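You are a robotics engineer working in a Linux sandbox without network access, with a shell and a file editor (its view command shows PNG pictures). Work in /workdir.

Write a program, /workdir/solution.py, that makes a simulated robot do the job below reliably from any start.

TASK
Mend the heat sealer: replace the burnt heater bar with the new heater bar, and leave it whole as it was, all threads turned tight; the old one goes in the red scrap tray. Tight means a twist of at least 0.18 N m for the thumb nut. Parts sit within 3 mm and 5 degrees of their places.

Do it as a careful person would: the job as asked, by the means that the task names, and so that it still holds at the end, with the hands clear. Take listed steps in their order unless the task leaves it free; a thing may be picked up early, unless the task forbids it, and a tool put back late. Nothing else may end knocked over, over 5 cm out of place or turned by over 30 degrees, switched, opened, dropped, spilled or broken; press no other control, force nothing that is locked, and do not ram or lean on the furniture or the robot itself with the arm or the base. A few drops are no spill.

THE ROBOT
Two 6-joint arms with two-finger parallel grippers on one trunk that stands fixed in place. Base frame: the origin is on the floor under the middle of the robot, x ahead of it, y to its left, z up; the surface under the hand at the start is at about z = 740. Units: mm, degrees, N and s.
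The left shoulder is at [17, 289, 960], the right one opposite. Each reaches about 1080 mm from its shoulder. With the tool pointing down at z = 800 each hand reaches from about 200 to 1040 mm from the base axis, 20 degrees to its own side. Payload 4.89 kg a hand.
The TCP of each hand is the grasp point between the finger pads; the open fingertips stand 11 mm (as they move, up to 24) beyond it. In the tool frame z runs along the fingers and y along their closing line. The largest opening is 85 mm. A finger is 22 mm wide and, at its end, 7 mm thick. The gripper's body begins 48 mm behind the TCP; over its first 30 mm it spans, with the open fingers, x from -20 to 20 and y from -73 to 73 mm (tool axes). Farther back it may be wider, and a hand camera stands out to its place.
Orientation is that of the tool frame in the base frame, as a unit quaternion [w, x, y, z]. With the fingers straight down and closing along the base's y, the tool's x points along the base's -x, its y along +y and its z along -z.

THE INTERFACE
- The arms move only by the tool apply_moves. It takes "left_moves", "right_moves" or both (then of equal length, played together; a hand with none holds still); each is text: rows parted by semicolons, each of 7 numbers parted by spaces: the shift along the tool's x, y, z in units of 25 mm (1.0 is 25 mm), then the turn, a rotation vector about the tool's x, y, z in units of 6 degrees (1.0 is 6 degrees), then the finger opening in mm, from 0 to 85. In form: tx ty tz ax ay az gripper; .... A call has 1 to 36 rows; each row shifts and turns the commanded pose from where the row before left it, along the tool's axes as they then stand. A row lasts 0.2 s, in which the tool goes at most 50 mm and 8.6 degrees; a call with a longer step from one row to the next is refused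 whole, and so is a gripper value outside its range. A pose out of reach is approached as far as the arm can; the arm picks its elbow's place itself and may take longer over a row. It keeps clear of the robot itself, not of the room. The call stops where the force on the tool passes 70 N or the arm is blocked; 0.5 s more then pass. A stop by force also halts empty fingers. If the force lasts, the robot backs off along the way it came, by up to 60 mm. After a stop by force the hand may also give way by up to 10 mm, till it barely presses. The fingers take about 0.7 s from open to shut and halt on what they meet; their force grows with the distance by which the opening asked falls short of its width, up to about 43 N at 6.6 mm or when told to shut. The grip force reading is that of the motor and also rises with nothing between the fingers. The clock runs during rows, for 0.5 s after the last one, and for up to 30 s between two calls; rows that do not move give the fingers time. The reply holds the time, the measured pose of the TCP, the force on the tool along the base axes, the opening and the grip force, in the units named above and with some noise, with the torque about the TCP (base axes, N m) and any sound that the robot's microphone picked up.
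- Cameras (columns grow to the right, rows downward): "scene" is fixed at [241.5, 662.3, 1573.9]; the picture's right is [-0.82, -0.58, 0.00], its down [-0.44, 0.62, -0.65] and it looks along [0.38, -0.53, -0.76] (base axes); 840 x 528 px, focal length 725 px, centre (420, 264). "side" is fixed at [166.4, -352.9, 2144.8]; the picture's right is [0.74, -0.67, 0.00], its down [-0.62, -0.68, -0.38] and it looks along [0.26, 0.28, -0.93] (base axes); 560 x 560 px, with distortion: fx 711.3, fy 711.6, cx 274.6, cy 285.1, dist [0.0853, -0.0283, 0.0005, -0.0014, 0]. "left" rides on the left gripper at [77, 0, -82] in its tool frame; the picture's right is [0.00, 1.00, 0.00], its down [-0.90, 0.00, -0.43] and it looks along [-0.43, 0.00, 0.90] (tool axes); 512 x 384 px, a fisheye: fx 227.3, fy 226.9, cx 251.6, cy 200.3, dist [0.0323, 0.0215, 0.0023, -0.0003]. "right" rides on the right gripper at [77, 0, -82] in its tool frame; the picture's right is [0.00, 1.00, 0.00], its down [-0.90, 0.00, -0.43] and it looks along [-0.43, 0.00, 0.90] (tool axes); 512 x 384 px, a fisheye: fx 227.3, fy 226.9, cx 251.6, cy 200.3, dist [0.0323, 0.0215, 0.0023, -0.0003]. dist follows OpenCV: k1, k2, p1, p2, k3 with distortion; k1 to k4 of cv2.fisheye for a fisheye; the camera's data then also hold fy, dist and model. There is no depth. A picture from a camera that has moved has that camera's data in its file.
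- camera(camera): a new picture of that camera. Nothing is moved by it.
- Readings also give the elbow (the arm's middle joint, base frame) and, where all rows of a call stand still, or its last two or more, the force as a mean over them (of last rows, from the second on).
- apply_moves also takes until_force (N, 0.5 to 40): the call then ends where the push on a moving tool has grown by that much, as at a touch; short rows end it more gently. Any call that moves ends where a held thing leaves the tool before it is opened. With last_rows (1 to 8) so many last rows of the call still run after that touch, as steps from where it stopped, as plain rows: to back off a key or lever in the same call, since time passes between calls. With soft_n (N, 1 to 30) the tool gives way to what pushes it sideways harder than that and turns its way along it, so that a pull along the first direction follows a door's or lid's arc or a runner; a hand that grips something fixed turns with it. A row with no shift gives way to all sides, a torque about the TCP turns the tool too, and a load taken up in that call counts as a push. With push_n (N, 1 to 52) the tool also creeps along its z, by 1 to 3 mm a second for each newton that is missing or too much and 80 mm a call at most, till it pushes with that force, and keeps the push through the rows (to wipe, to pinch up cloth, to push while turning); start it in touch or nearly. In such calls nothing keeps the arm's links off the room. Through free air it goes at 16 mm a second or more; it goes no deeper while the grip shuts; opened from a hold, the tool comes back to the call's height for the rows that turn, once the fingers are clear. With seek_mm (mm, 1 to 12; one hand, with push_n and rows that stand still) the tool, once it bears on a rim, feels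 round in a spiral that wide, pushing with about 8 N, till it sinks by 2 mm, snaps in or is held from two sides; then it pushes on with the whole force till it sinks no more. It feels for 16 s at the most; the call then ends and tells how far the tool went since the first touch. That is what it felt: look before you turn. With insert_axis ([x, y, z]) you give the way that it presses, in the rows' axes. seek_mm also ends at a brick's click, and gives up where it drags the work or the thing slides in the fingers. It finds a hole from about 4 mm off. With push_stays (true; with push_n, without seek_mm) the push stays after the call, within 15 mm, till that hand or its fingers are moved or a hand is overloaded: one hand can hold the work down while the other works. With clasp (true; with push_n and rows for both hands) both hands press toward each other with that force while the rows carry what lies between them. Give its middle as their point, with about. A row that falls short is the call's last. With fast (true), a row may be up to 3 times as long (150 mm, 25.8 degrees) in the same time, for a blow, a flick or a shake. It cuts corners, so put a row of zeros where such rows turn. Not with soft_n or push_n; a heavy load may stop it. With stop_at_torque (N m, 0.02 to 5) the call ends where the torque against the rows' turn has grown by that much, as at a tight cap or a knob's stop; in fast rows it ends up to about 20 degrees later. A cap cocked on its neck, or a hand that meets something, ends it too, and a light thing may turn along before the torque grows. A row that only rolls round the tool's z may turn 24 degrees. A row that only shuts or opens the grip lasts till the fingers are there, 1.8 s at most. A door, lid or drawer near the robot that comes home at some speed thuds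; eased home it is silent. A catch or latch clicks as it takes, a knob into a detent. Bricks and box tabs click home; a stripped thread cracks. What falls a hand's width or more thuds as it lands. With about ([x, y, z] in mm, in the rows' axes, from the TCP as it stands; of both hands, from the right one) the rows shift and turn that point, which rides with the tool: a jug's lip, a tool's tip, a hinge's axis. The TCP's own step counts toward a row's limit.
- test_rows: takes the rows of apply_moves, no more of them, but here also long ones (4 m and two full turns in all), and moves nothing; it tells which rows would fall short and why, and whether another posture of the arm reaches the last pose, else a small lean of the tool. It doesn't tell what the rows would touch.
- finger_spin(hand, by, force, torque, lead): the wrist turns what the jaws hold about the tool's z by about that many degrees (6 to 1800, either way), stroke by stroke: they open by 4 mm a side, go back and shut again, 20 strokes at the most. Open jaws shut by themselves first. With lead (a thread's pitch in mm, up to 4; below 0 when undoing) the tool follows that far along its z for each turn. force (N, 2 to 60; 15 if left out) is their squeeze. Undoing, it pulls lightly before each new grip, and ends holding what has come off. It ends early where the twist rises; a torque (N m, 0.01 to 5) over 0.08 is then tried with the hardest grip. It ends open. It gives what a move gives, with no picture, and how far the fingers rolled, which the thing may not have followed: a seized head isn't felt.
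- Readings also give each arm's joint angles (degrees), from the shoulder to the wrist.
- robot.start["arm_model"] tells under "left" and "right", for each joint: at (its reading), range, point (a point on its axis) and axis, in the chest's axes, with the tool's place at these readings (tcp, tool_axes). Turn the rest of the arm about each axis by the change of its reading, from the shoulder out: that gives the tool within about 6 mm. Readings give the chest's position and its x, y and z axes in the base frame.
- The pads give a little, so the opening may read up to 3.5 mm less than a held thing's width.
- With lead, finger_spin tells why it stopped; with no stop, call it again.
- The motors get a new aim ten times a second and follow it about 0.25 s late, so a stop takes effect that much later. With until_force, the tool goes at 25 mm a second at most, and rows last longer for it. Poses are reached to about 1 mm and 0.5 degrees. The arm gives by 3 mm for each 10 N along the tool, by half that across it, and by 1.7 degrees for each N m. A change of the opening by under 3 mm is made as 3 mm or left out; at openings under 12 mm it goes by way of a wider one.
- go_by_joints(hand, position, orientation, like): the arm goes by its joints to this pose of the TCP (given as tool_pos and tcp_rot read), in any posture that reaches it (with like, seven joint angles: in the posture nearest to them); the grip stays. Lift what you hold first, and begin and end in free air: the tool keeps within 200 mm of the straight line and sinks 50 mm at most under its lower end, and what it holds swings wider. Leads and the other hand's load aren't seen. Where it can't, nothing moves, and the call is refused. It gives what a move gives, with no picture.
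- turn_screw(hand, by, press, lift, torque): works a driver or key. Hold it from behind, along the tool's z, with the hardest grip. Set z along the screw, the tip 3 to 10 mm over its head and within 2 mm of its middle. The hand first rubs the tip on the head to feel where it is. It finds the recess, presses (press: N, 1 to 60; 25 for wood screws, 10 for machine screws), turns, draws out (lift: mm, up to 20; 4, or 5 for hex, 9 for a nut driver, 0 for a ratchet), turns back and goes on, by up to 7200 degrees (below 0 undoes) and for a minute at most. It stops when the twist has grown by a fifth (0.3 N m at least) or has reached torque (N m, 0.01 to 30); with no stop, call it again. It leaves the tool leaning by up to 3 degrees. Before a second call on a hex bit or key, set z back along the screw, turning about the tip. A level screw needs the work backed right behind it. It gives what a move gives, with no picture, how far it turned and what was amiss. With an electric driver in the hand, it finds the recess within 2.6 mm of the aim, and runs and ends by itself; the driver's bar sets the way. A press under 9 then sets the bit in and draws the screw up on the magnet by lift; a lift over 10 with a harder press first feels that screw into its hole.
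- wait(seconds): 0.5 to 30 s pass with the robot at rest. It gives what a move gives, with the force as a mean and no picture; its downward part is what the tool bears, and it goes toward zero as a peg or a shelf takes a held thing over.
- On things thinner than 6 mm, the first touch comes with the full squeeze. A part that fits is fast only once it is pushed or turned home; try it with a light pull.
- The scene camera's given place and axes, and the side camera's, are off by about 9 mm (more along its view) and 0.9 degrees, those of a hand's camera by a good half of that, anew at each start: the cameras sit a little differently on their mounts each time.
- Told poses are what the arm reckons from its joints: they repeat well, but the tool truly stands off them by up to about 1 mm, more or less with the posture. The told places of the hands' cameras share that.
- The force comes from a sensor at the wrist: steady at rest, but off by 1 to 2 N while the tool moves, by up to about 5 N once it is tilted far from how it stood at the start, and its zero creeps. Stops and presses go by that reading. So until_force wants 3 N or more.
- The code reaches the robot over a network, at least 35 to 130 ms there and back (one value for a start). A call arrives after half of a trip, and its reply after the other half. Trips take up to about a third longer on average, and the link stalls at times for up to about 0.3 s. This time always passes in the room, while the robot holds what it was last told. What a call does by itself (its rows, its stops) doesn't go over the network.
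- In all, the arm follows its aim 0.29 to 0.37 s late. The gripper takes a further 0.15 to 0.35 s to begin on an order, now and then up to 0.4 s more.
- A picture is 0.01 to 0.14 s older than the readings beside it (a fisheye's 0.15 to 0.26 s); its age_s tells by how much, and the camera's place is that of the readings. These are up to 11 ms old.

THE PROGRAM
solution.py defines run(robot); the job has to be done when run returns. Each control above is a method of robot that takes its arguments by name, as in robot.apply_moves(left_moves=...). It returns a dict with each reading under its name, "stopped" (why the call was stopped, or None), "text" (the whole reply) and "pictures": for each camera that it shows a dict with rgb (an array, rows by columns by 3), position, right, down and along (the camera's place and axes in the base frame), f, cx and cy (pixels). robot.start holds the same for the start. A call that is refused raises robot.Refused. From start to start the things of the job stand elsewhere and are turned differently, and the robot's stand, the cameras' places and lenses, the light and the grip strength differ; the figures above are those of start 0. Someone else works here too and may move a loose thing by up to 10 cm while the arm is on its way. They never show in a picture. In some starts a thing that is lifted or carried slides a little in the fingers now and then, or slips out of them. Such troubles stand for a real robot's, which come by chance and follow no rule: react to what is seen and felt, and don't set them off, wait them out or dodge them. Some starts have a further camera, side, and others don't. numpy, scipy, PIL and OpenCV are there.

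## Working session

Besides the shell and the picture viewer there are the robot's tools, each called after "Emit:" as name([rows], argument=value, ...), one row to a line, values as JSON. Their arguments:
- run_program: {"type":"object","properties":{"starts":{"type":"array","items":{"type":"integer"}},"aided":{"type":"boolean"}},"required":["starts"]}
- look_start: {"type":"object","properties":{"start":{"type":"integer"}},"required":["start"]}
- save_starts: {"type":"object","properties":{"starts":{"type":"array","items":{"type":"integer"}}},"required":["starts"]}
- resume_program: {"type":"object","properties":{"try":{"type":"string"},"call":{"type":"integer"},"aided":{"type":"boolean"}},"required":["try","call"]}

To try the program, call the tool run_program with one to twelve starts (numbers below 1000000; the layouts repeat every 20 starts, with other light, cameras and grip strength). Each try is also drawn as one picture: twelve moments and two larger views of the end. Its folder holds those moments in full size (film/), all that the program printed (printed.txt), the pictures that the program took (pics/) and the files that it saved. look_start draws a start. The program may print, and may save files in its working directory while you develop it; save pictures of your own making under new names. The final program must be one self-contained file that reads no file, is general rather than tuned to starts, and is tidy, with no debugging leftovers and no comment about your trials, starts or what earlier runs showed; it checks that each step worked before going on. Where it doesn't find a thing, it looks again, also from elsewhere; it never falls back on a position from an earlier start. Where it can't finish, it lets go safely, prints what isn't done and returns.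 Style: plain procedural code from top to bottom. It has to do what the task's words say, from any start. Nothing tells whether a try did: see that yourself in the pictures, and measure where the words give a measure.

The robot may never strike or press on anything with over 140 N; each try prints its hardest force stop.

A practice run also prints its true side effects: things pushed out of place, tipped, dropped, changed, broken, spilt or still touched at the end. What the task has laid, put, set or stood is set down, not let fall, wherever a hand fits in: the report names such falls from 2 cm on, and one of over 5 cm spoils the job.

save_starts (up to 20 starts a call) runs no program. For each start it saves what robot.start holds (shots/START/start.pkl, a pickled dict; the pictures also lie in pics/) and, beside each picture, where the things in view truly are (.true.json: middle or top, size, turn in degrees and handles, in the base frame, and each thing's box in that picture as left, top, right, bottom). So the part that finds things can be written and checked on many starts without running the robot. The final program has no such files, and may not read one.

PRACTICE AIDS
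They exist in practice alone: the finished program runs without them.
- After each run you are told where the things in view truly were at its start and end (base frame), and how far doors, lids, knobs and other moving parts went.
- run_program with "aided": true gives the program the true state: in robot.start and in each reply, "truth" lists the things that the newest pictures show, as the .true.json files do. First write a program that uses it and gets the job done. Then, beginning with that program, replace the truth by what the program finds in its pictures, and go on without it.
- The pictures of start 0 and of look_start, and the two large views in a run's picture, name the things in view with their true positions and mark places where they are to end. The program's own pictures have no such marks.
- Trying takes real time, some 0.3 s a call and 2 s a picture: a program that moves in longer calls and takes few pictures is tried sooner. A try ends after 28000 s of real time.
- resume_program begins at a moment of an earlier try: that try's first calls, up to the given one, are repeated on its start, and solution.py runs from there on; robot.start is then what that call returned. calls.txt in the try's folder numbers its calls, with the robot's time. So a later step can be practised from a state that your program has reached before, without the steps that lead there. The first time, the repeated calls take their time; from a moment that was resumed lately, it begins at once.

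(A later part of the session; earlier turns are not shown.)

```bash
cd /workdir; cat src/40_steps.py; cat dev.py; cat build.sh; cat vl.py; cat exp_drop.py
```

```text
# ---------------------------------------------------------------- work on the studs

def stud_place(stud, height):
    return to_base(state['sealer'], [*state['studs'][stud], height])


def recentre(hand, centre):
    """Shift the middle of the strokes by what the sideways force at the end of a stroke tells."""
    force = reading(hand, 'wrist_force') @ turn_z(state['sealer'][3])
    return centre + turn_z(state['sealer'][3]) @ np.clip(SIDEWAYS_GIVE * force * [0.6, 0.3, 0], -0.7, 0.7)


def unscrew(hand, stud):
    """Turn a thumb nut off its stud and lift it clear."""
    grip(hand, 35)
    hover(hand)
    ahead = state['sealer'][3]
    centre = stud_place(stud, HEIGHT['cover'] + HOLD + 0.5 + state['risen'][stud])
    travel(hand, centre + 28 * UP, ahead - STROKE / 2)
    reach_round(hand, 'thumb nut', centre, ahead - STROKE / 2)
    for _ in range(24):
        take_hold(hand, 'thumb nut')
        rise = PITCH * STROKE / 360
        play(hand, roll_rows(hand, STROKE) + rise_rows(hand, rise) + still_rows(hand, 3), touching=True)
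        state['risen'][stud] = min(state['risen'][stud] + rise, 5.0)
        centre, before = recentre(hand, centre) + rise * UP, reading(hand, 'wrist_force')[2]
        play(hand, rise_rows(hand, 2.5) + still_rows(hand, 3), touching=True)
        if before - reading(hand, 'wrist_force')[2] < 2.0:
            if not play(hand, rise_rows(hand, 12, 1.5), until_force=4):
                hover(hand)
                state['studs'][stud] = to_own(state['sealer'], centre)[:2]
                return
        arms[hand]['holds'] = None
        play(hand, rows_to(hand, centre) + grip_rows(hand, 35) + roll_rows(hand, -STROKE) + still_rows(hand, 1))
        play(hand, rows_to(hand, centre, pointing_down(ahead - STROKE / 2)) + still_rows(hand, 1))
    raise Setback('the thumb nut does not come off')


def lift_off(hand, part):
    """Take the cover or the burnt bar by its middle and draw it up off the studs."""
    grip(hand, WIDTH[part] + 10)
    hover(hand)
    reach_round(hand, part, to_base(state['sealer'], [0, 0, HOLD]), state['sealer'][3])
    take_hold(hand, part)
    if play(hand, rise_rows(hand, STUD_TIP + 6, 3.0), until_force=12):
        raise Setback(f'the {part} sticks on the studs')


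def circle_rows(hand, radius):
    """Rows that take the hand once round a small level circle about its place."""
    middle, rows = arms[hand]['place'], []
    for angle in np.linspace(0, 2 * np.pi, 11):
        rows += rows_to(hand, middle + radius * np.array([np.cos(angle), np.sin(angle), 0]))
    return rows + rows_to(hand, middle)


def slide_on(hand, goal, axes, clear, radii):
    """Lower the held part onto the studs from clear millimetres over the TCP's goal; tell whether it got there.

    Where it is caught, it is rubbed round in growing circles under a light push.
    """
    settle(hand, goal + clear * UP, axes)
    for radius in (0, *radii):
        if radius:
            caught = tool_pose(hand)[0][2]
            go(hand, [goal[0], goal[1], caught + 2], axes)
            play(hand, rows_to(hand, [goal[0], goal[1], caught - 1.5], axes, 1.0) + circle_rows(hand, radius),
                 touching=True)
        lower(hand, goal[2] - 3, force=4, step=0.7)
        if tool_pose(hand)[0][2] < goal[2] + 2.5:
            return True
    return False


def seat_strip(hand, part):
    """Put the held bar or cover over both studs, down on its seat."""
    for _ in range(4):
        pose = held_pose(hover(hand), part)
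        place, axes = tool_pose(hand)
        seat = np.r_[to_base(state['sealer'], [0, 0, HEIGHT[part]]), state['sealer'][3:]]
        if abs(pose[4]) > 12 or np.abs(to_own(pose, place) - [0, 0, HOLD - HEIGHT[part]]).max() > 12:
            raise Setback(f'the {part} has slid too far in the fingers')
        goal, axes = to_base(seat, to_own(pose, place)), axes_of(seat) @ axes_of(pose).T @ axes
        if slide_on(hand, goal, axes, STUD_TIP + 4, (0.7, 0.7, 1.2)):
            let_go(hand)
            return
        go(hand, goal + (STUD_TIP + 10) * UP)
    raise Setback(f'the {part} does not go onto the studs')


def is_seated(hand, part):
    """Whether the bar or the cover is seen on its seat."""
    seat = np.r_[to_base(state['sealer'], [0, 0, HEIGHT[part]]), state['sealer'][3:]]
    grip(hand, 45)
    pose, share = fit_pose([hover(hand)], LOOKS[part][3], seat, [3, 3, 4, 1, 2], (8, 4, 2))
    return share > GOOD_FIT and np.abs(pose - seat).max() < 3


def start_nut(hand, stud):
    """Put the held nut over its stud, down to the start of the thread."""
    reference = to_own(held_pose(look(hand), 'thumb nut'), tool_pose(hand)[0])
    for _ in range(3):
        pose = held_pose(hover(hand), 'thumb nut')
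        slid = (to_own(pose, tool_pose(hand)[0]) - reference) * [1, 0, 0]
        goal = stud_place(stud, HEIGHT['cover'] + 4.5 + HOLD) + axes_of(state['sealer']) @ slid
        travel(hand, goal + 15 * UP, state['sealer'][3])
        if slide_on(hand, goal, pointing_down(state['sealer'][3]), 9, (0.8, 1.5, 2.2)):
            return
        go(hand, goal + 15 * UP)
    raise Setback('the thumb nut does not go onto its stud')


def twist(hand):
    """The twist with which the nut resists a clockwise turn."""
    return reading(hand, 'torque')[2]


def screw_down(hand, stud):
    """Turn a started nut down its stud and tighten it."""
    ahead = state['sealer'][3]
    centre = stud_place(stud, HEIGHT['cover'] + 5.0 + HOLD)
    lowest = centre[2] - 4.5
    for _ in range(24):
        arms[hand]['holds'] = None
        play(hand, grip_rows(hand, 35) + rows_to(hand, centre)
             + roll_rows(hand, ahead + STROKE / 2 - yaw_of(arms[hand]['axes'])) + still_rows(hand, 1))
        play(hand, rows_to(hand, centre, pointing_down(ahead + STROKE / 2)) + still_rows(hand, 1))
        take_hold(hand, 'thumb nut')
        if play(hand, roll_rows(hand, -STROKE, 15.0) + still_rows(hand), touching=True, stop_at_torque=SEATED_TWIST):
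            break
        centre = recentre(hand, centre)
        centre[2] = max(centre[2] - PITCH * STROKE / 360, lowest)
    else:
        raise Setback('the thumb nut does not come down on the cover')
    arms[hand]['holds'] = None
    play(hand, grip_rows(hand, 35) + rows_to(hand, centre)
         + roll_rows(hand, ahead + STROKE / 2 - yaw_of(arms[hand]['axes'])) + still_rows(hand, 3))
    zero = twist(hand)
    take_hold(hand, 'thumb nut')
    twists = []
    for _ in range(20):
        play(hand, roll_rows(hand, -8) + still_rows(hand, 3), touching=True)
        twists.append(twist(hand) - zero)
        if np.mean(twists[-2:]) > TIGHT_TWIST:
            break
    print('twists', np.round(twists, 2))
    let_go(hand)


# ---------------------------------------------------------------- the job

def clear_hand(hand):
    """After a setback, lay what the hand holds on the table, and open it."""
    if arms[hand]['holds']:
        state['last seen'] = lay_aside(hand, state['free'])
    grip(hand, 40)


def persist(hand, step, *arguments):
    """Do a step, trying again after each setback."""
    for attempt in range(ATTEMPTS):
        try:
            if attempt:
                clear_hand(hand)
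            return step(hand, *arguments)
        except Setback as setback:
            print(f'Setback: {setback}.')
    raise Setback(f'{ATTEMPTS} attempts failed')


def remove_nut(hand, stud):
    state['free'] = free_places(hand, 'thumb nut')
    unscrew(hand, stud)
    return lay_aside(hand, state['free'])


def remove_cover(hand):
    state['free'] = free_places(hand, 'cover')
    lift_off(hand, 'cover')
    return lay_aside(hand, state['free'])


def scrap_bar(hand):
    find_tray(hand)
    lift_off(hand, 'burnt bar')
    tray = state['tray']
    set_down(hand, np.r_[tray[:2], table_height() + TRAY_FLOOR], tray[3])
    let_go(hand)


def fit_strip(hand, part, expected):
    state['free'] = free_places(hand, part)
    pick_up(hand, part, expected)
    seat_strip(hand, part)
    if not is_seated(hand, part):
        raise Setback(f'the {part} is not on its seat')


def fit_nut(hand, stud, expected):
    pick_up(hand, 'thumb nut', expected)
    start_nut(hand, stud)
    screw_down(hand, stud)


def run(robot):
    state.clear()
    mounts.clear()
    state.update(robot=robot, reply=robot.start, sealer=np.array([0, 0, USUAL_TABLE + DECK, 0, 0]),
                 studs=[(-STUD_X, 0), (STUD_X, 0)], risen=[0, 0], free=[])
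    for hand in SIDE:
        place, axes = tool_pose(hand)
        arms[hand] = {'place': place, 'axes': axes, 'opening': 85, 'readings': 0, 'holds': None}
    worker, helper = 'right', 'left'
    try:
        guesses = first_guesses(robot.start['pictures'])
        persist(worker, bring_in, guesses, True)
        state['tray'] = np.r_[to_base(state['sealer'], [0, 250, 0]), 0, 0]
        nuts = [persist(worker, remove_nut, stud) for stud in (0, 1)]
        cover = persist(worker, remove_cover)
        persist(helper, bring_in, [state['sealer']], False)
        persist(helper, scrap_bar)
        persist(worker, bring_in, [state['sealer']], False)
        persist(worker, fit_strip, 'new bar', None)
        persist(worker, fit_strip, 'cover', cover)
        for stud in (0, 1):
            persist(worker, fit_nut, stud, nuts[stud])
        rest(worker)
    except Setback as setback:
        print(f'Not finished: {setback}.')


# ---- development logging (not part of the final program)
import pickle, functools, traceback
np.set_printoptions(precision=2, suppress=True, linewidth=200)
LOG = open('log.txt', 'w'); VIEWS = []; CALLS = [0]
def log(*a):
    print('[%d t%.0f]' % (CALLS[0], state['reply']['time']), *a, file=LOG, flush=True)
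def _short(v):
    if isinstance(v, dict): return 'view'
    if isinstance(v, (list, tuple)): return '(' + ', '.join(_short(x) for x in v[:4]) + ')'
    if isinstance(v, (float, np.floating)): return '%.2f' % v
    if callable(v): return v.__name__
    return str(v)
def _truth(): return state['reply'].get('truth') or []
def _wrap(name, before=False):
    f = globals()[name]
    @functools.wraps(f)
    def g(*a, **k):
        if before: log('>>', name, _short(a))
        r = f(*a, **k)
        log('  ', name, '' if before else _short(a), '->', _short(r)); return r
    globals()[name] = g
for _n in DEV_STEPS if 'DEV_STEPS' in globals() else 'bring_in remove_nut remove_cover scrap_bar fit_strip fit_nut pick_up lay_aside clear_hand screw_down start_nut seat_strip slide_on'.split():
    if _n in globals(): _wrap(_n, True)
for _n in 'fit_pose spot_part held_pose is_seated free_places plan_grip set_down spot_tray spot_sealer'.split():
    if _n in globals(): _wrap(_n)
class _Robot:
    def __init__(s, r): s.r = r; s.start = r.start; s.Refused = r.Refused
    def camera(s, camera):
        r = s.r.camera(camera=camera); CALLS[0] += 1
        p = dict(r['pictures'][camera]); p['rgb'] = cv2.imencode('.png', p['rgb'])[1]
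        VIEWS.append(dict(call=CALLS[0], hand=camera, pic=p, truth=r.get('truth'), mounts=dict(mounts), sealer=state['sealer'].copy(),
                          read={k: v for k, v in state['reply'].items() if k not in ('pictures', 'truth', 'arm_model')}))
        log('camera', camera, [(t['name'][:7], t['centre'], t.get('yaw'), t.get('tilt')) for t in r.get('truth') or [] if 'centre' in t and t['name'][:3] in ('new', 'bur', 'jaw', 'thu')])
        return r
    def apply_moves(s, **k):
        r = s.r.apply_moves(**k); CALLS[0] += 1
        h = 'left' if 'left_moves' in k else 'right'; q = r[h + '_tcp_rot']
        R = Rotation.from_quat([q[1], q[2], q[3], q[0]]).as_matrix()
        extra = [l[:120] for l in r['text'].split('\n') if not l.startswith(('time', 'left', 'right', 'chest', 'stopped'))]
        print('[%d t%.0f]' % (CALLS[0], r['time']), h[0], 'n%d' % (k[h + '_moves'].count(';') + 1), {a: b for a, b in k.items() if 'moves' not in a} or '',
              r[h + '_tool_pos'], 'e', np.round(np.array(r[h + '_tool_pos']) - arms[h]['place'], 1), 'yaw%.1f' % yaw_of(R), 'F', r[h + '_wrist_force'], 'T', r[h + '_torque'], 'w', r[h + '_grip_width'],
              (r['stopped'] or '')[:70], extra or '', file=LOG, flush=True)
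        return r
_run = run
def run(robot):
    try: _run(_Robot(robot))
    except Exception: print(traceback.format_exc()[-900:])
    finally:
        print('time', state['reply']['time'], 'calls', CALLS[0]); pickle.dump(VIEWS, open('views.pkl', 'wb'))
#!/bin/bash
cd /workdir; cat src/*.py > final.py
if [ "$1" = final ]; then cp final.py solution.py; else cat final.py dev.py > solution.py; fi
python3 -m pyflakes final.py 2>/dev/null; python3 -c "import final"; wc -l final.py
import pickle,numpy as np,cv2
import final as F
from PIL import Image
np.set_printoptions(precision=2,suppress=True,linewidth=190)
_c={}
def views(run):
    if run not in _c: _c[run]={v['call']:v for v in pickle.load(open(f'/workdir/runs/{run}/views.pkl','rb'))}
    return _c[run]
def get(run,call):
    d=views(run)[call]; p=dict(d['pic']); p['rgb']=cv2.imdecode(p['rgb'],1)
    F.state['reply']=d['read']; F.state['sealer']=d['sealer'].copy(); F.mounts.clear(); F.mounts.update(d['mounts'])
    v=F.make_view(p,d['hand']); v['truth']=d['truth']; v['rgb']=v['colours'][...,:3]-4; return v
def tr(v,name): return [t for t in v['truth'] or [] if t['name'].startswith(name) and 'centre' in t]
def rect(v,pose,xr,yr,st=.25):
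    g=np.stack(np.broadcast_arrays(np.arange(*xr,st)[None],np.arange(*yr,st)[:,None],0.),-1)
    return F.sample(v,F.project(v,F.to_base(np.array(pose,float),g)))[...,:3]
def save(im,f='tmp/a.png'): Image.fromarray(np.clip(im,0,255).astype(np.uint8)).save(f)
def overlay(v,pose,shape,sc=3,col=(255,0,0),im=None):
    if im is None: im=cv2.resize(v['rgb'],None,fx=sc,fy=sc,interpolation=cv2.INTER_CUBIC).clip(0,255).astype(np.uint8)
    sh=shape(F.to_own(pose,F.camera_pose(v)[0])); P=F.to_base(pose,sh[:,:3])
    for p,s in zip(F.project(v,P),F.in_sight(v,P)): cv2.circle(im,tuple(((p+.5)*sc-.5).round().astype(int).tolist()),1,col if s else (0,255,255),-1)
    return im

def survey(hand, key, near):
    grip(hand, 85)
    found = []
    for own in ([20, -120, 220], [-90, -60, 200], [20, 80, 220]):
        travel(hand, to_base(state['sealer'], own), state['sealer'][3])
        r = state['robot'].camera(camera=hand)
        found = [t for t in r['truth'] if t['name'].startswith(key) and 'centre' in t and all(np.linalg.norm(np.array(t['centre'])-n) > 3 for n in near)]
        if found: return found[0]
def drop_test(hand, part, key, x0, rng, skip, count):
    for n in range(count):
        h = 32 + HOLD if part == 'thumb nut' else 60
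        travel(hand, to_base(state['sealer'], [x0, 0, CARRY]), state['sealer'][3]) if n else None
        go(hand, to_base(state['sealer'], [x0, 0, h]), pointing_down(state['sealer'][3]))
        rows = rows_to(hand, to_base(state['sealer'], [x0, -108, h]), step=18) + rise_rows(hand, -72, 18)
        k = int(rng.integers(0, 7)) if part == 'thumb nut' else int(rng.integers(0, 3))
        arms[hand]['holds'] = None
        rows = rows[:k] + [r[:6] + [WIDTH[part] + 8] for r in rows[k:k + 4]]
        arms[hand]['opening'] = WIDTH[part] + 8
        play(hand, rows + still_rows(hand, 8), touching=True)
        arms[hand]['place'] = tool_pose(hand)[0]
        go(hand, arms[hand]['place'] + 40 * UP)
        t = survey(hand, key, skip)
        if t is None:
            print(key, 'k', k, 'LOST'); return None
        own = to_own(state['sealer'], t['centre'])
        print(key, 'k', k, 'dx %.0f y %.0f z %.0f tilt %d yaw %d' % (own[0] - x0, own[1], own[2], t['tilt'], t['yaw']))
        if t['tilt'] > 3 or own[2] > -40 or abs(own[1]) < 75 or n == count - 1: return np.array(t['centre'])
        try: pick_up(hand, part, np.array(t['centre']))
        except Setback as s:
            print(s); return np.array(t['centre'])
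def _run(robot):
    state.update(robot=robot, reply=robot.start, sealer=np.array([0, 0, USUAL_TABLE + DECK, 0, 0]), studs=[(-STUD_X, 0), (STUD_X, 0)], risen=[0, 0], free=[])
    for hand in SIDE:
        place, axes = tool_pose(hand)
        arms[hand] = {'place': place, 'axes': axes, 'opening': 85, 'readings': 0, 'holds': None}
    h = 'right'; rng = np.random.default_rng(int(abs(robot.start['right_tool_pos'][0] * 10)))
    persist(h, bring_in, first_guesses(robot.start['pictures']), True)
    unscrew(h, 0)
    a = drop_test(h, 'thumb nut', 'thumb', -85, rng, [to_base(state['sealer'], [85, 0, 22])], 5)
    unscrew(h, 1)
    drop_test(h, 'thumb nut', 'thumb', 70, rng, [a] if a is not None else [], 5)
    lift_off(h, 'cover'); drop_test(h, 'cover', 'jaw', 0, rng, [], 3)
    lift_off(h, 'burnt bar'); drop_test(h, 'burnt bar', 'burnt', 0, rng, [], 3)
```

View /workdir/start0/pics/000_scene.png

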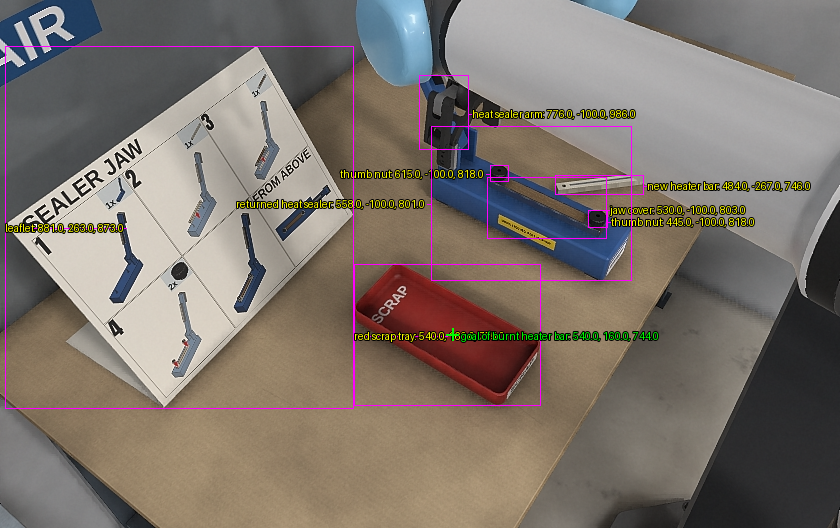

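```bash
cd /workdir; ls runs; ls runs/014_* | head -30; cat t13.py; cat t12.py | head -40; nproc; free -g
```

```text
002_start0
003_start0
004_start0
005_start0
006_start0
007_start0
008_start0
009_start0
010_start0
011_start0
012_start1
012_start11
012_start12
012_start15
012_start18
012_start19
012_start3
012_start6
013_start0
013_start1
013_start12
013_start18
014_start2
014_start3
014_start4
014_start5
014_start6
014_start7
014_start8
014_start9
015_start0
015_start10
015_start11
015_start13
015_start14
015_start2
015_start7
015_start9
runs/014_start2:
calls.txt
film
film.png
log.txt
pics
printed.txt
solution.py
views.pkl

runs/014_start3:
calls.txt
film
film.png
log.txt
pics
printed.txt
solution.py
views.pkl

runs/014_start4:
calls.txt
film
film.png
log.txt
pics
printed.txt
solution.py
views.pkl

from vl import *
import glob
# generic search for fallen strips / nuts in the drop data
feats={'pale':F.paleness,'dark':F.darkness,'grey':lambda c:-F.brownness(c),'brown':F.brownness,'nonblue':lambda c:-F.blueness(c)}
for s in (0,2,7,9,10,11,13,14):
    run=f'015_start{s}'; seen=set()
    for c,v in views(run).items():
        for t in v['truth'] or []:
            if 'centre' in t and t['name'][:3] in ('jaw','bur') and (t['tilt']>20 or abs(t['centre'][1]-v['sealer'][1])>10) and v['read']['right_tool_pos'][2]>950 and (t['name'],tuple(t['centre'])) not in seen:
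                seen.add((t['name'],tuple(t['centre']))); V=get(run,c); g=740 if t['centre'][2]<790 else 796
                print(run,c,t['name'][:5],t['centre'],t['yaw']+90,t['tilt'])
                for n,f in feats.items():
                    m=F.search(V,V['tool_place'],280,g+12,f,F.strip_score(15),F.ALL_TURNS,3.0)
                    print('    ',n,' | '.join('%s%.2f (%.0f %.0f %.0f)'%('*' if np.linalg.norm(p[:2]-t['centre'][:2])<15 else '',sc,p[0],p[1],p[3]) for sc,p in m[:3]))
from vl import *
import glob
ims=[]
for s in (0,2,7,9,10,11,13,14):
    run=f'015_start{s}'; seen=set()
    for c,v in views(run).items():
        for t in v['truth'] or []:
            if 'centre' in t and t['name'][:3] in ('thu','jaw') and t['tilt']>20 and (t['name'],tuple(t['centre'])) not in seen:
                seen.add((t['name'],tuple(t['centre']))); V=get(run,c)
                if t['name'][:3]=='thu': ims.append((0,t['tilt'],cv2.putText(rect(V,[*t['centre'],0,0],(-30,30),(-30,30),.33).copy(),str(t['tilt']),(3,16),0,.6,(255,255,0),2)))
                else: ims.append((1,t['tilt'],cv2.putText(rect(V,[*t['centre'],t['yaw']+90,0],(-120,120),(-30,30),.33).copy(),str(t['tilt']),(3,16),0,.6,(255,255,0),2)))
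N=[i[2] for i in sorted([i for i in ims if i[0]==0],key=lambda i:i[1])]; C=[i[2] for i in sorted([i for i in ims if i[0]==1],key=lambda i:i[1])]
print(len(N),len(C)); N+= [N[0]*0]*(16-len(N)); C+=[C[0]*0]*(8-len(C))
A=np.vstack([np.hstack(N[:8]),np.hstack(N[8:16])]); B=np.vstack([np.hstack(C[i:i+2]) for i in range(0,8,2)])
w=min(A.shape[1],B.shape[1]); save(np.vstack([A[:,:w],B[:,:w]]))
2
               total        used        free      shared  buff/cache   available
Mem:               3           0           3           0           0           3
Swap:              0           0           0
```

```bash
cd /workdir; grep -n "fit_pose.*sealer_shape" runs/014_start9/log.txt | sed 's/.*->/->/' | head -30; grep -n ">> screw_down" runs/014_start9/log.txt; awk '/>> start_nut/{c++} c==1' runs/014_start9/log.txt | cut -c1-210 | head -90
```

```text
-> ([433.5   46.94 795.8    0.32   0.  ], 1.00)
-> ([429.32  49.14 796.    -0.24   0.  ], 1.00)
-> ([429.32  49.14 796.    -0.24   0.  ], 1.00)
-> ([429.88  49.14 796.    -0.29   0.  ], 1.00)
-> ([429.62  48.89 796.    -0.27   0.  ], 1.00)
-> ([429.7   49.18 796.    -0.26   0.  ], 1.00)
-> ([429.5   49.1  796.    -0.28   0.  ], 1.00)
-> ([429.59  49.08 796.    -0.28   0.  ], 1.00)
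-> ([428.56  49.69 790.06   0.41   0.  ], 1.00)
-> ([430.24  48.97 796.     0.     0.  ], 1.00)
-> ([430.29  48.92 796.    -0.     0.  ], 1.00)
-> ([429.53  48.85 795.23  -0.25   0.  ], 1.00)
-> ([429.57  49.01 796.    -0.29   0.  ], 1.00)
-> ([429.55  49.06 796.    -0.23   0.  ], 1.00)
-> ([429.58  49.19 796.    -0.27   0.  ], 1.00)
-> ([429.6   48.98 796.    -0.29   0.  ], 1.00)
-> ([429.56  49.02 796.    -0.25   0.  ], 1.00)
-> ([429.45  48.85 796.    -0.28   0.  ], 1.00)
-> ([429.27  48.73 796.    -0.3    0.  ], 1.00)
431:[286 t597] >> screw_down (right, 0)
492:[311 t643] >> screw_down (right, 0)
[278 t581] >> start_nut (right, 0)
[279 t581] camera right [('new hea', [430.0, 50.0, 802.0], -90.0, 0), ('jaw cov', [430.0, 49.0, 803.0], -90.0, 0), ('thumb n', [361.0, -68.0, 749.0], -150.0, 0), ('thumb n', [453.0, -184.0, 748.0], -149.0, 0), 
[279 t581]    fit_pose ((view), nut_shape, [360.9  -68.3  756.8   -0.46   0.  ], (3, 2, 1, 0)) -> ([352.07 -68.99 764.57  -0.46  -0.01], 0.46)
[279 t581]    fit_pose ((view), nut_shape, [366.9  -68.35 756.8   -0.46   0.  ], (3, 2, 1, 0)) -> ([363.47 -69.02 753.87  -0.46   0.47], 0.50)
[279 t581]    fit_pose ((view), nut_shape, [354.9  -68.25 756.8   -0.46   0.  ], (3, 2, 1, 0)) -> ([351.69 -68.77 764.92  -0.46  -0.01], 0.54)
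[279 t581]    fit_pose ((view), nut_shape, [360.9  -68.3  756.8   -0.46   8.  ], (3, 2, 1, 0)) -> ([349.33 -68.34 769.02  -0.46   8.42], 0.33)
[279 t581]    fit_pose ((view), nut_shape, [360.9  -68.3  756.8   -0.46  -8.  ], (3, 2, 1, 0)) -> ([352.22 -68.78 763.02  -0.46  -7.66], 0.60)
[279 t581]    fit_pose ((view), nut_shape, [373.9  -68.4  756.8   -0.46   0.  ], (3, 2, 1, 0)) -> ([373.37 -62.2  756.52  -0.46  -0.05], 0.08)
[279 t581]    fit_pose ((view), nut_shape, [347.9  -68.2  756.8   -0.46   0.  ], (3, 2, 1, 0)) -> ([352.17 -68.85 764.3   -0.46  -0.48], 0.62)
[279 t581]    fit_pose ((view), nut_shape, [360.9  -68.3  756.8   -0.46  16.  ], (3, 2, 1, 0)) -> ([352.08 -68.69 764.04  -0.46  -2.51], 0.73)
[279 t581]    fit_pose ((view), nut_shape, [360.9  -68.3  756.8   -0.46 -16.  ], (3, 2, 1, 0)) -> ([351.36 -68.73 762.67  -0.46 -15.49], 0.55)
[279 t581]    held_pose (view, thumb nut) -> [352.08 -68.69 764.04  -0.46  -2.51]
[280 t586] r n18  [429.7, 49.3, 867.5] e [ 0.1  0.3 -0.5] yaw-0.1 F [0.1, -0.3, -0.1] T [0.03, 0.01, 0.01] w 26.0  
[281 t586] camera right [('new hea', [430.0, 50.0, 802.0], -90.0, 0), ('jaw cov', [430.0, 49.0, 803.0], -90.0, 0), ('thumb n', [429.0, 50.0, 850.0], -150.0, 0), ('thumb n', [453.0, -184.0, 748.0], -149.0, 0), (
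[281 t586]    fit_pose ((view), sealer_shape, [429.56  49.02 796.    -0.25   0.  ], (5, 5, 0, 2)) -> ([429.45  48.85 796.    -0.28   0.  ], 1.00)
[281 t586]    fit_pose ((view), nut_shape, [429.7   49.3  858.    -0.11   0.  ], (3, 2, 1, 0)) -> ([432.68  48.69 854.74  -0.11  -0.06], 0.90)
[281 t586]    held_pose (view, thumb nut) -> [432.68  48.69 854.74  -0.11  -0.06]
[282 t589] r n11  [333.2, 50.3, 856.1] e [-0.2  0.4  0.1] yaw-0.1 F [0.2, 0.1, 0.0] T [-0.02, 0.02, 0.04] w 26.0  
[282 t589] >> slide_on (right, [333.36  49.94 841.  ], [[-1.  0.  0.]
 [ 0.  1.  0.]
 [ 0.  0. -1.]], 9)
[283 t590] r n3  [333.0, 50.1, 851.7] e [-0.4  0.2 -0.3] yaw-0.6 F [0.4, 0.4, 0.5] T [-0.07, 0.07, 0.02] w 26.0  
[284 t591] r n3  [333.2, 50.1, 850.6] e [-0.2  0.2 -0.4] yaw-0.6 F [0.3, 0.3, 0.4] T [-0.05, 0.04, 0.03] w 26.0  
[285 t592] r n3  [333.2, 50.2, 850.7] e [-0.2  0.3  0.7] yaw-0.6 F [0.3, 0.2, 0.6] T [-0.03, 0.04, 0.03] w 26.0  
[286 t597] r n18 {'until_force': 4} [333.6, 50.1, 840.7] e [0.3 0.1 2.7] yaw-0.6 F [0.3, 0.2, 1.3] T [-0.02, 0.03, 0.02] w 26.0 stopped in row 18 (right hand): the force on the tool changed by as mu 
[286 t597]    slide_on  -> True
[286 t597]    start_nut  -> None
[286 t597] >> screw_down (right, 0)
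[287 t599] r n8  [345.2, 49.5, 840.8] e [-0.  -0.4 -0.7] yaw100.1 F [0.1, 0.1, 0.0] T [-0.03, 0.02, 0.01] w 35.7  ['heard: thud, thud']
[288 t600] r n2  [345.1, 49.5, 842.2] e [-0.1 -0.4  0.7] yaw99.6 F [0.1, 0.2, -0.1] T [-0.03, 0.02, 0.0] w 35.7  
[289 t602] r n2  [344.8, 49.6, 844.1] e [-0.4 -0.1  2.2] yaw99.6 F [-1.3, -1.3, 6.8] T [-0.16, 0.1, 0.01] w 0.0  
[290 t604] r n2  [344.8, 49.6, 844.1] e [-0.4 -0.1  2.2] yaw99.6 F [0.3, 0.3, 0.1] T [-0.04, 0.07, 0.0] w 35.9  
[290 t604] >> clear_hand (right)
[291 t606] r n2  [344.8, 49.6, 844.1] e [-0.4 -0.1  2.2] yaw99.6 F [0.3, 0.6, -0.1] T [-0.09, 0.04, 0.01] w 39.9  
[291 t606]    clear_hand  -> None
[291 t606] >> fit_nut (right, 0, [360.83 -66.57 740.  ])
[291 t606] >> pick_up (right, thumb nut, [360.83 -66.57 740.  ])
[292 t608] r n2  [344.9, 49.6, 844.1] e [-0.3 -0.1  2.2] yaw99.6 F [0.3, 0.5, 0.1] T [-0.07, 0.05, 0.0] w 85.3  
[293 t612] r n20  [360.7, -66.4, 926.4] e [-0.1  0.2  0.4] yaw-0.3 F [0.1, 0.1, 0.2] T [-0.02, 0.04, 0.01] w 85.3  
[294 t612] camera right [('new hea', [430.0, 50.0, 802.0], -90.0, 0), ('jaw cov', [430.0, 49.0, 803.0], -90.0, 0), ('thumb n', [42.0, 111.0, 153.0], 44.0, 90), ('thumb n', [453.0, -184.0, 748.0], -149.0, 0), ('
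[294 t612]    fit_pose ((view), nut_shape, [312.83  11.43 757.     0.     0.  ], (5, 5, 0, 0)) -> ([313.65  11.67 757.     0.     0.  ], 0.33)
[294 t612]    fit_pose ((view), nut_shape, [386.83  -2.57 757.     0.     0.  ], (5, 5, 0, 0)) -> ([382.85  -3.95 757.     0.     0.  ], 0.29)
[294 t612]    fit_pose ((view), nut_shape, [352.83  55.43 757.     0.     0.  ], (5, 5, 0, 0)) -> ([359.7   66.16 757.     0.     0.  ], 0.46)
[294 t612]    fit_pose ((view), nut_shape, [ 386.83 -108.57  757.      0.      0.  ], (5, 5, 0, 0)) -> ([ 386.04 -109.53  757.      0.      0.  ], 0.04)
[294 t612]    spot_part (view, thumb nut, [360.83 -66.57 926.  ], 130) -> None
[295 t616] r n11  [448.9, -151.1, 1015.4] e [ 0.4  0.1 -0.6] yaw-0.2 F [-0.2, 0.1, 0.1] T [-0.03, -0.01, 0.02] w 85.3  
[296 t616] camera right [('new hea', [430.0, 50.0, 802.0], -90.0, 0), ('jaw cov', [430.0, 49.0, 803.0], -90.0, 0), ('thumb n', [42.0, 111.0, 153.0], 44.0, 90), ('thumb n', [453.0, -184.0, 748.0], -149.0, 0), ('
[296 t616]    fit_pose ((view), nut_shape, [ 448.47 -187.25  757.      0.      0.  ], (5, 5, 0, 0)) -> ([ 451.86 -185.3   757.      0.      0.  ], 1.00)
[296 t616]    spot_part (view, thumb nut, [ 448.47 -151.25 1016.  ], 280) -> [ 451.86 -185.3   757.      0.      0.  ]
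[296 t616]    plan_grip (thumb nut, [ 451.86 -185.3   757.      0.      0.  ]) -> ([ 451.86 -185.3   766.5 ], -0.28, True)
[297 t617] r n2  [448.9, -151.1, 1015.4] e [0. 0. 0.] yaw-0.2 F [0.0, 0.3, 0.3] T [-0.05, 0.02, 0.02] w 45.1  
[298 t620] r n11  [451.9, -185.1, 831.7] e [0.  0.2 0.2] yaw-0.3 F [0.1, 0.5, 0.4] T [-0.08, 0.02, 0.03] w 45.1  
[299 t620] camera right [('new hea', [430.0, 50.0, 802.0], -90.0, 0), ('jaw cov', [430.0, 49.0, 803.0], -90.0, 0), ('thumb n', [42.0, 111.0, 153.0], 44.0, 90), ('thumb n', [453.0, -184.0, 748.0], -149.0, 0), ('
[299 t620]    fit_pose ((view), nut_shape, [ 453.86 -187.3   757.      0.      0.  ], (5, 5, 0, 0)) -> ([ 452.9  -184.93  757.      0.      0.  ], 1.00)
[299 t620]    spot_part (view, thumb nut, [ 451.86 -185.3   757.      0.      0.  ], 120) -> [ 452.9  -184.93  757.      0.      0.  ]
[299 t620]    plan_grip (thumb nut, [ 452.9  -184.93  757.      0.      0.  ]) -> ([ 452.9  -184.93  766.5 ], -0.28, True)
[300 t622] r n5  [452.5, -184.9, 795.1] e [-0.4  0.   0.6] yaw-0.3 F [0.5, 0.1, 0.0] T [-0.03, 0.07, 0.0] w 35.3  
[301 t624] r n3  [452.5, -184.9, 790.8] e [-0.4  0.   0.3] yaw-0.3 F [0.2, 0.4, 0.3] T [-0.06, 0.03, 0.03] w 35.3  
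[302 t626] r n9 {'until_force': 6} [453.0, -185.0, 765.8] e [ 0.2 -0.1 -0.7] yaw-0.3 F [0.3, 0.2, 0.5] T [-0.04, 0.05, 0.03] w 35.3  
[303 t628] r n2  [452.9, -185.0, 766.0] e [ 0.1 -0.1 -0.5] yaw-0.3 F [0.0, 0.3, 1.2] T [-0.05, 0.02, 0.02] w 26.0  
[303 t628]    pick_up  -> None
```

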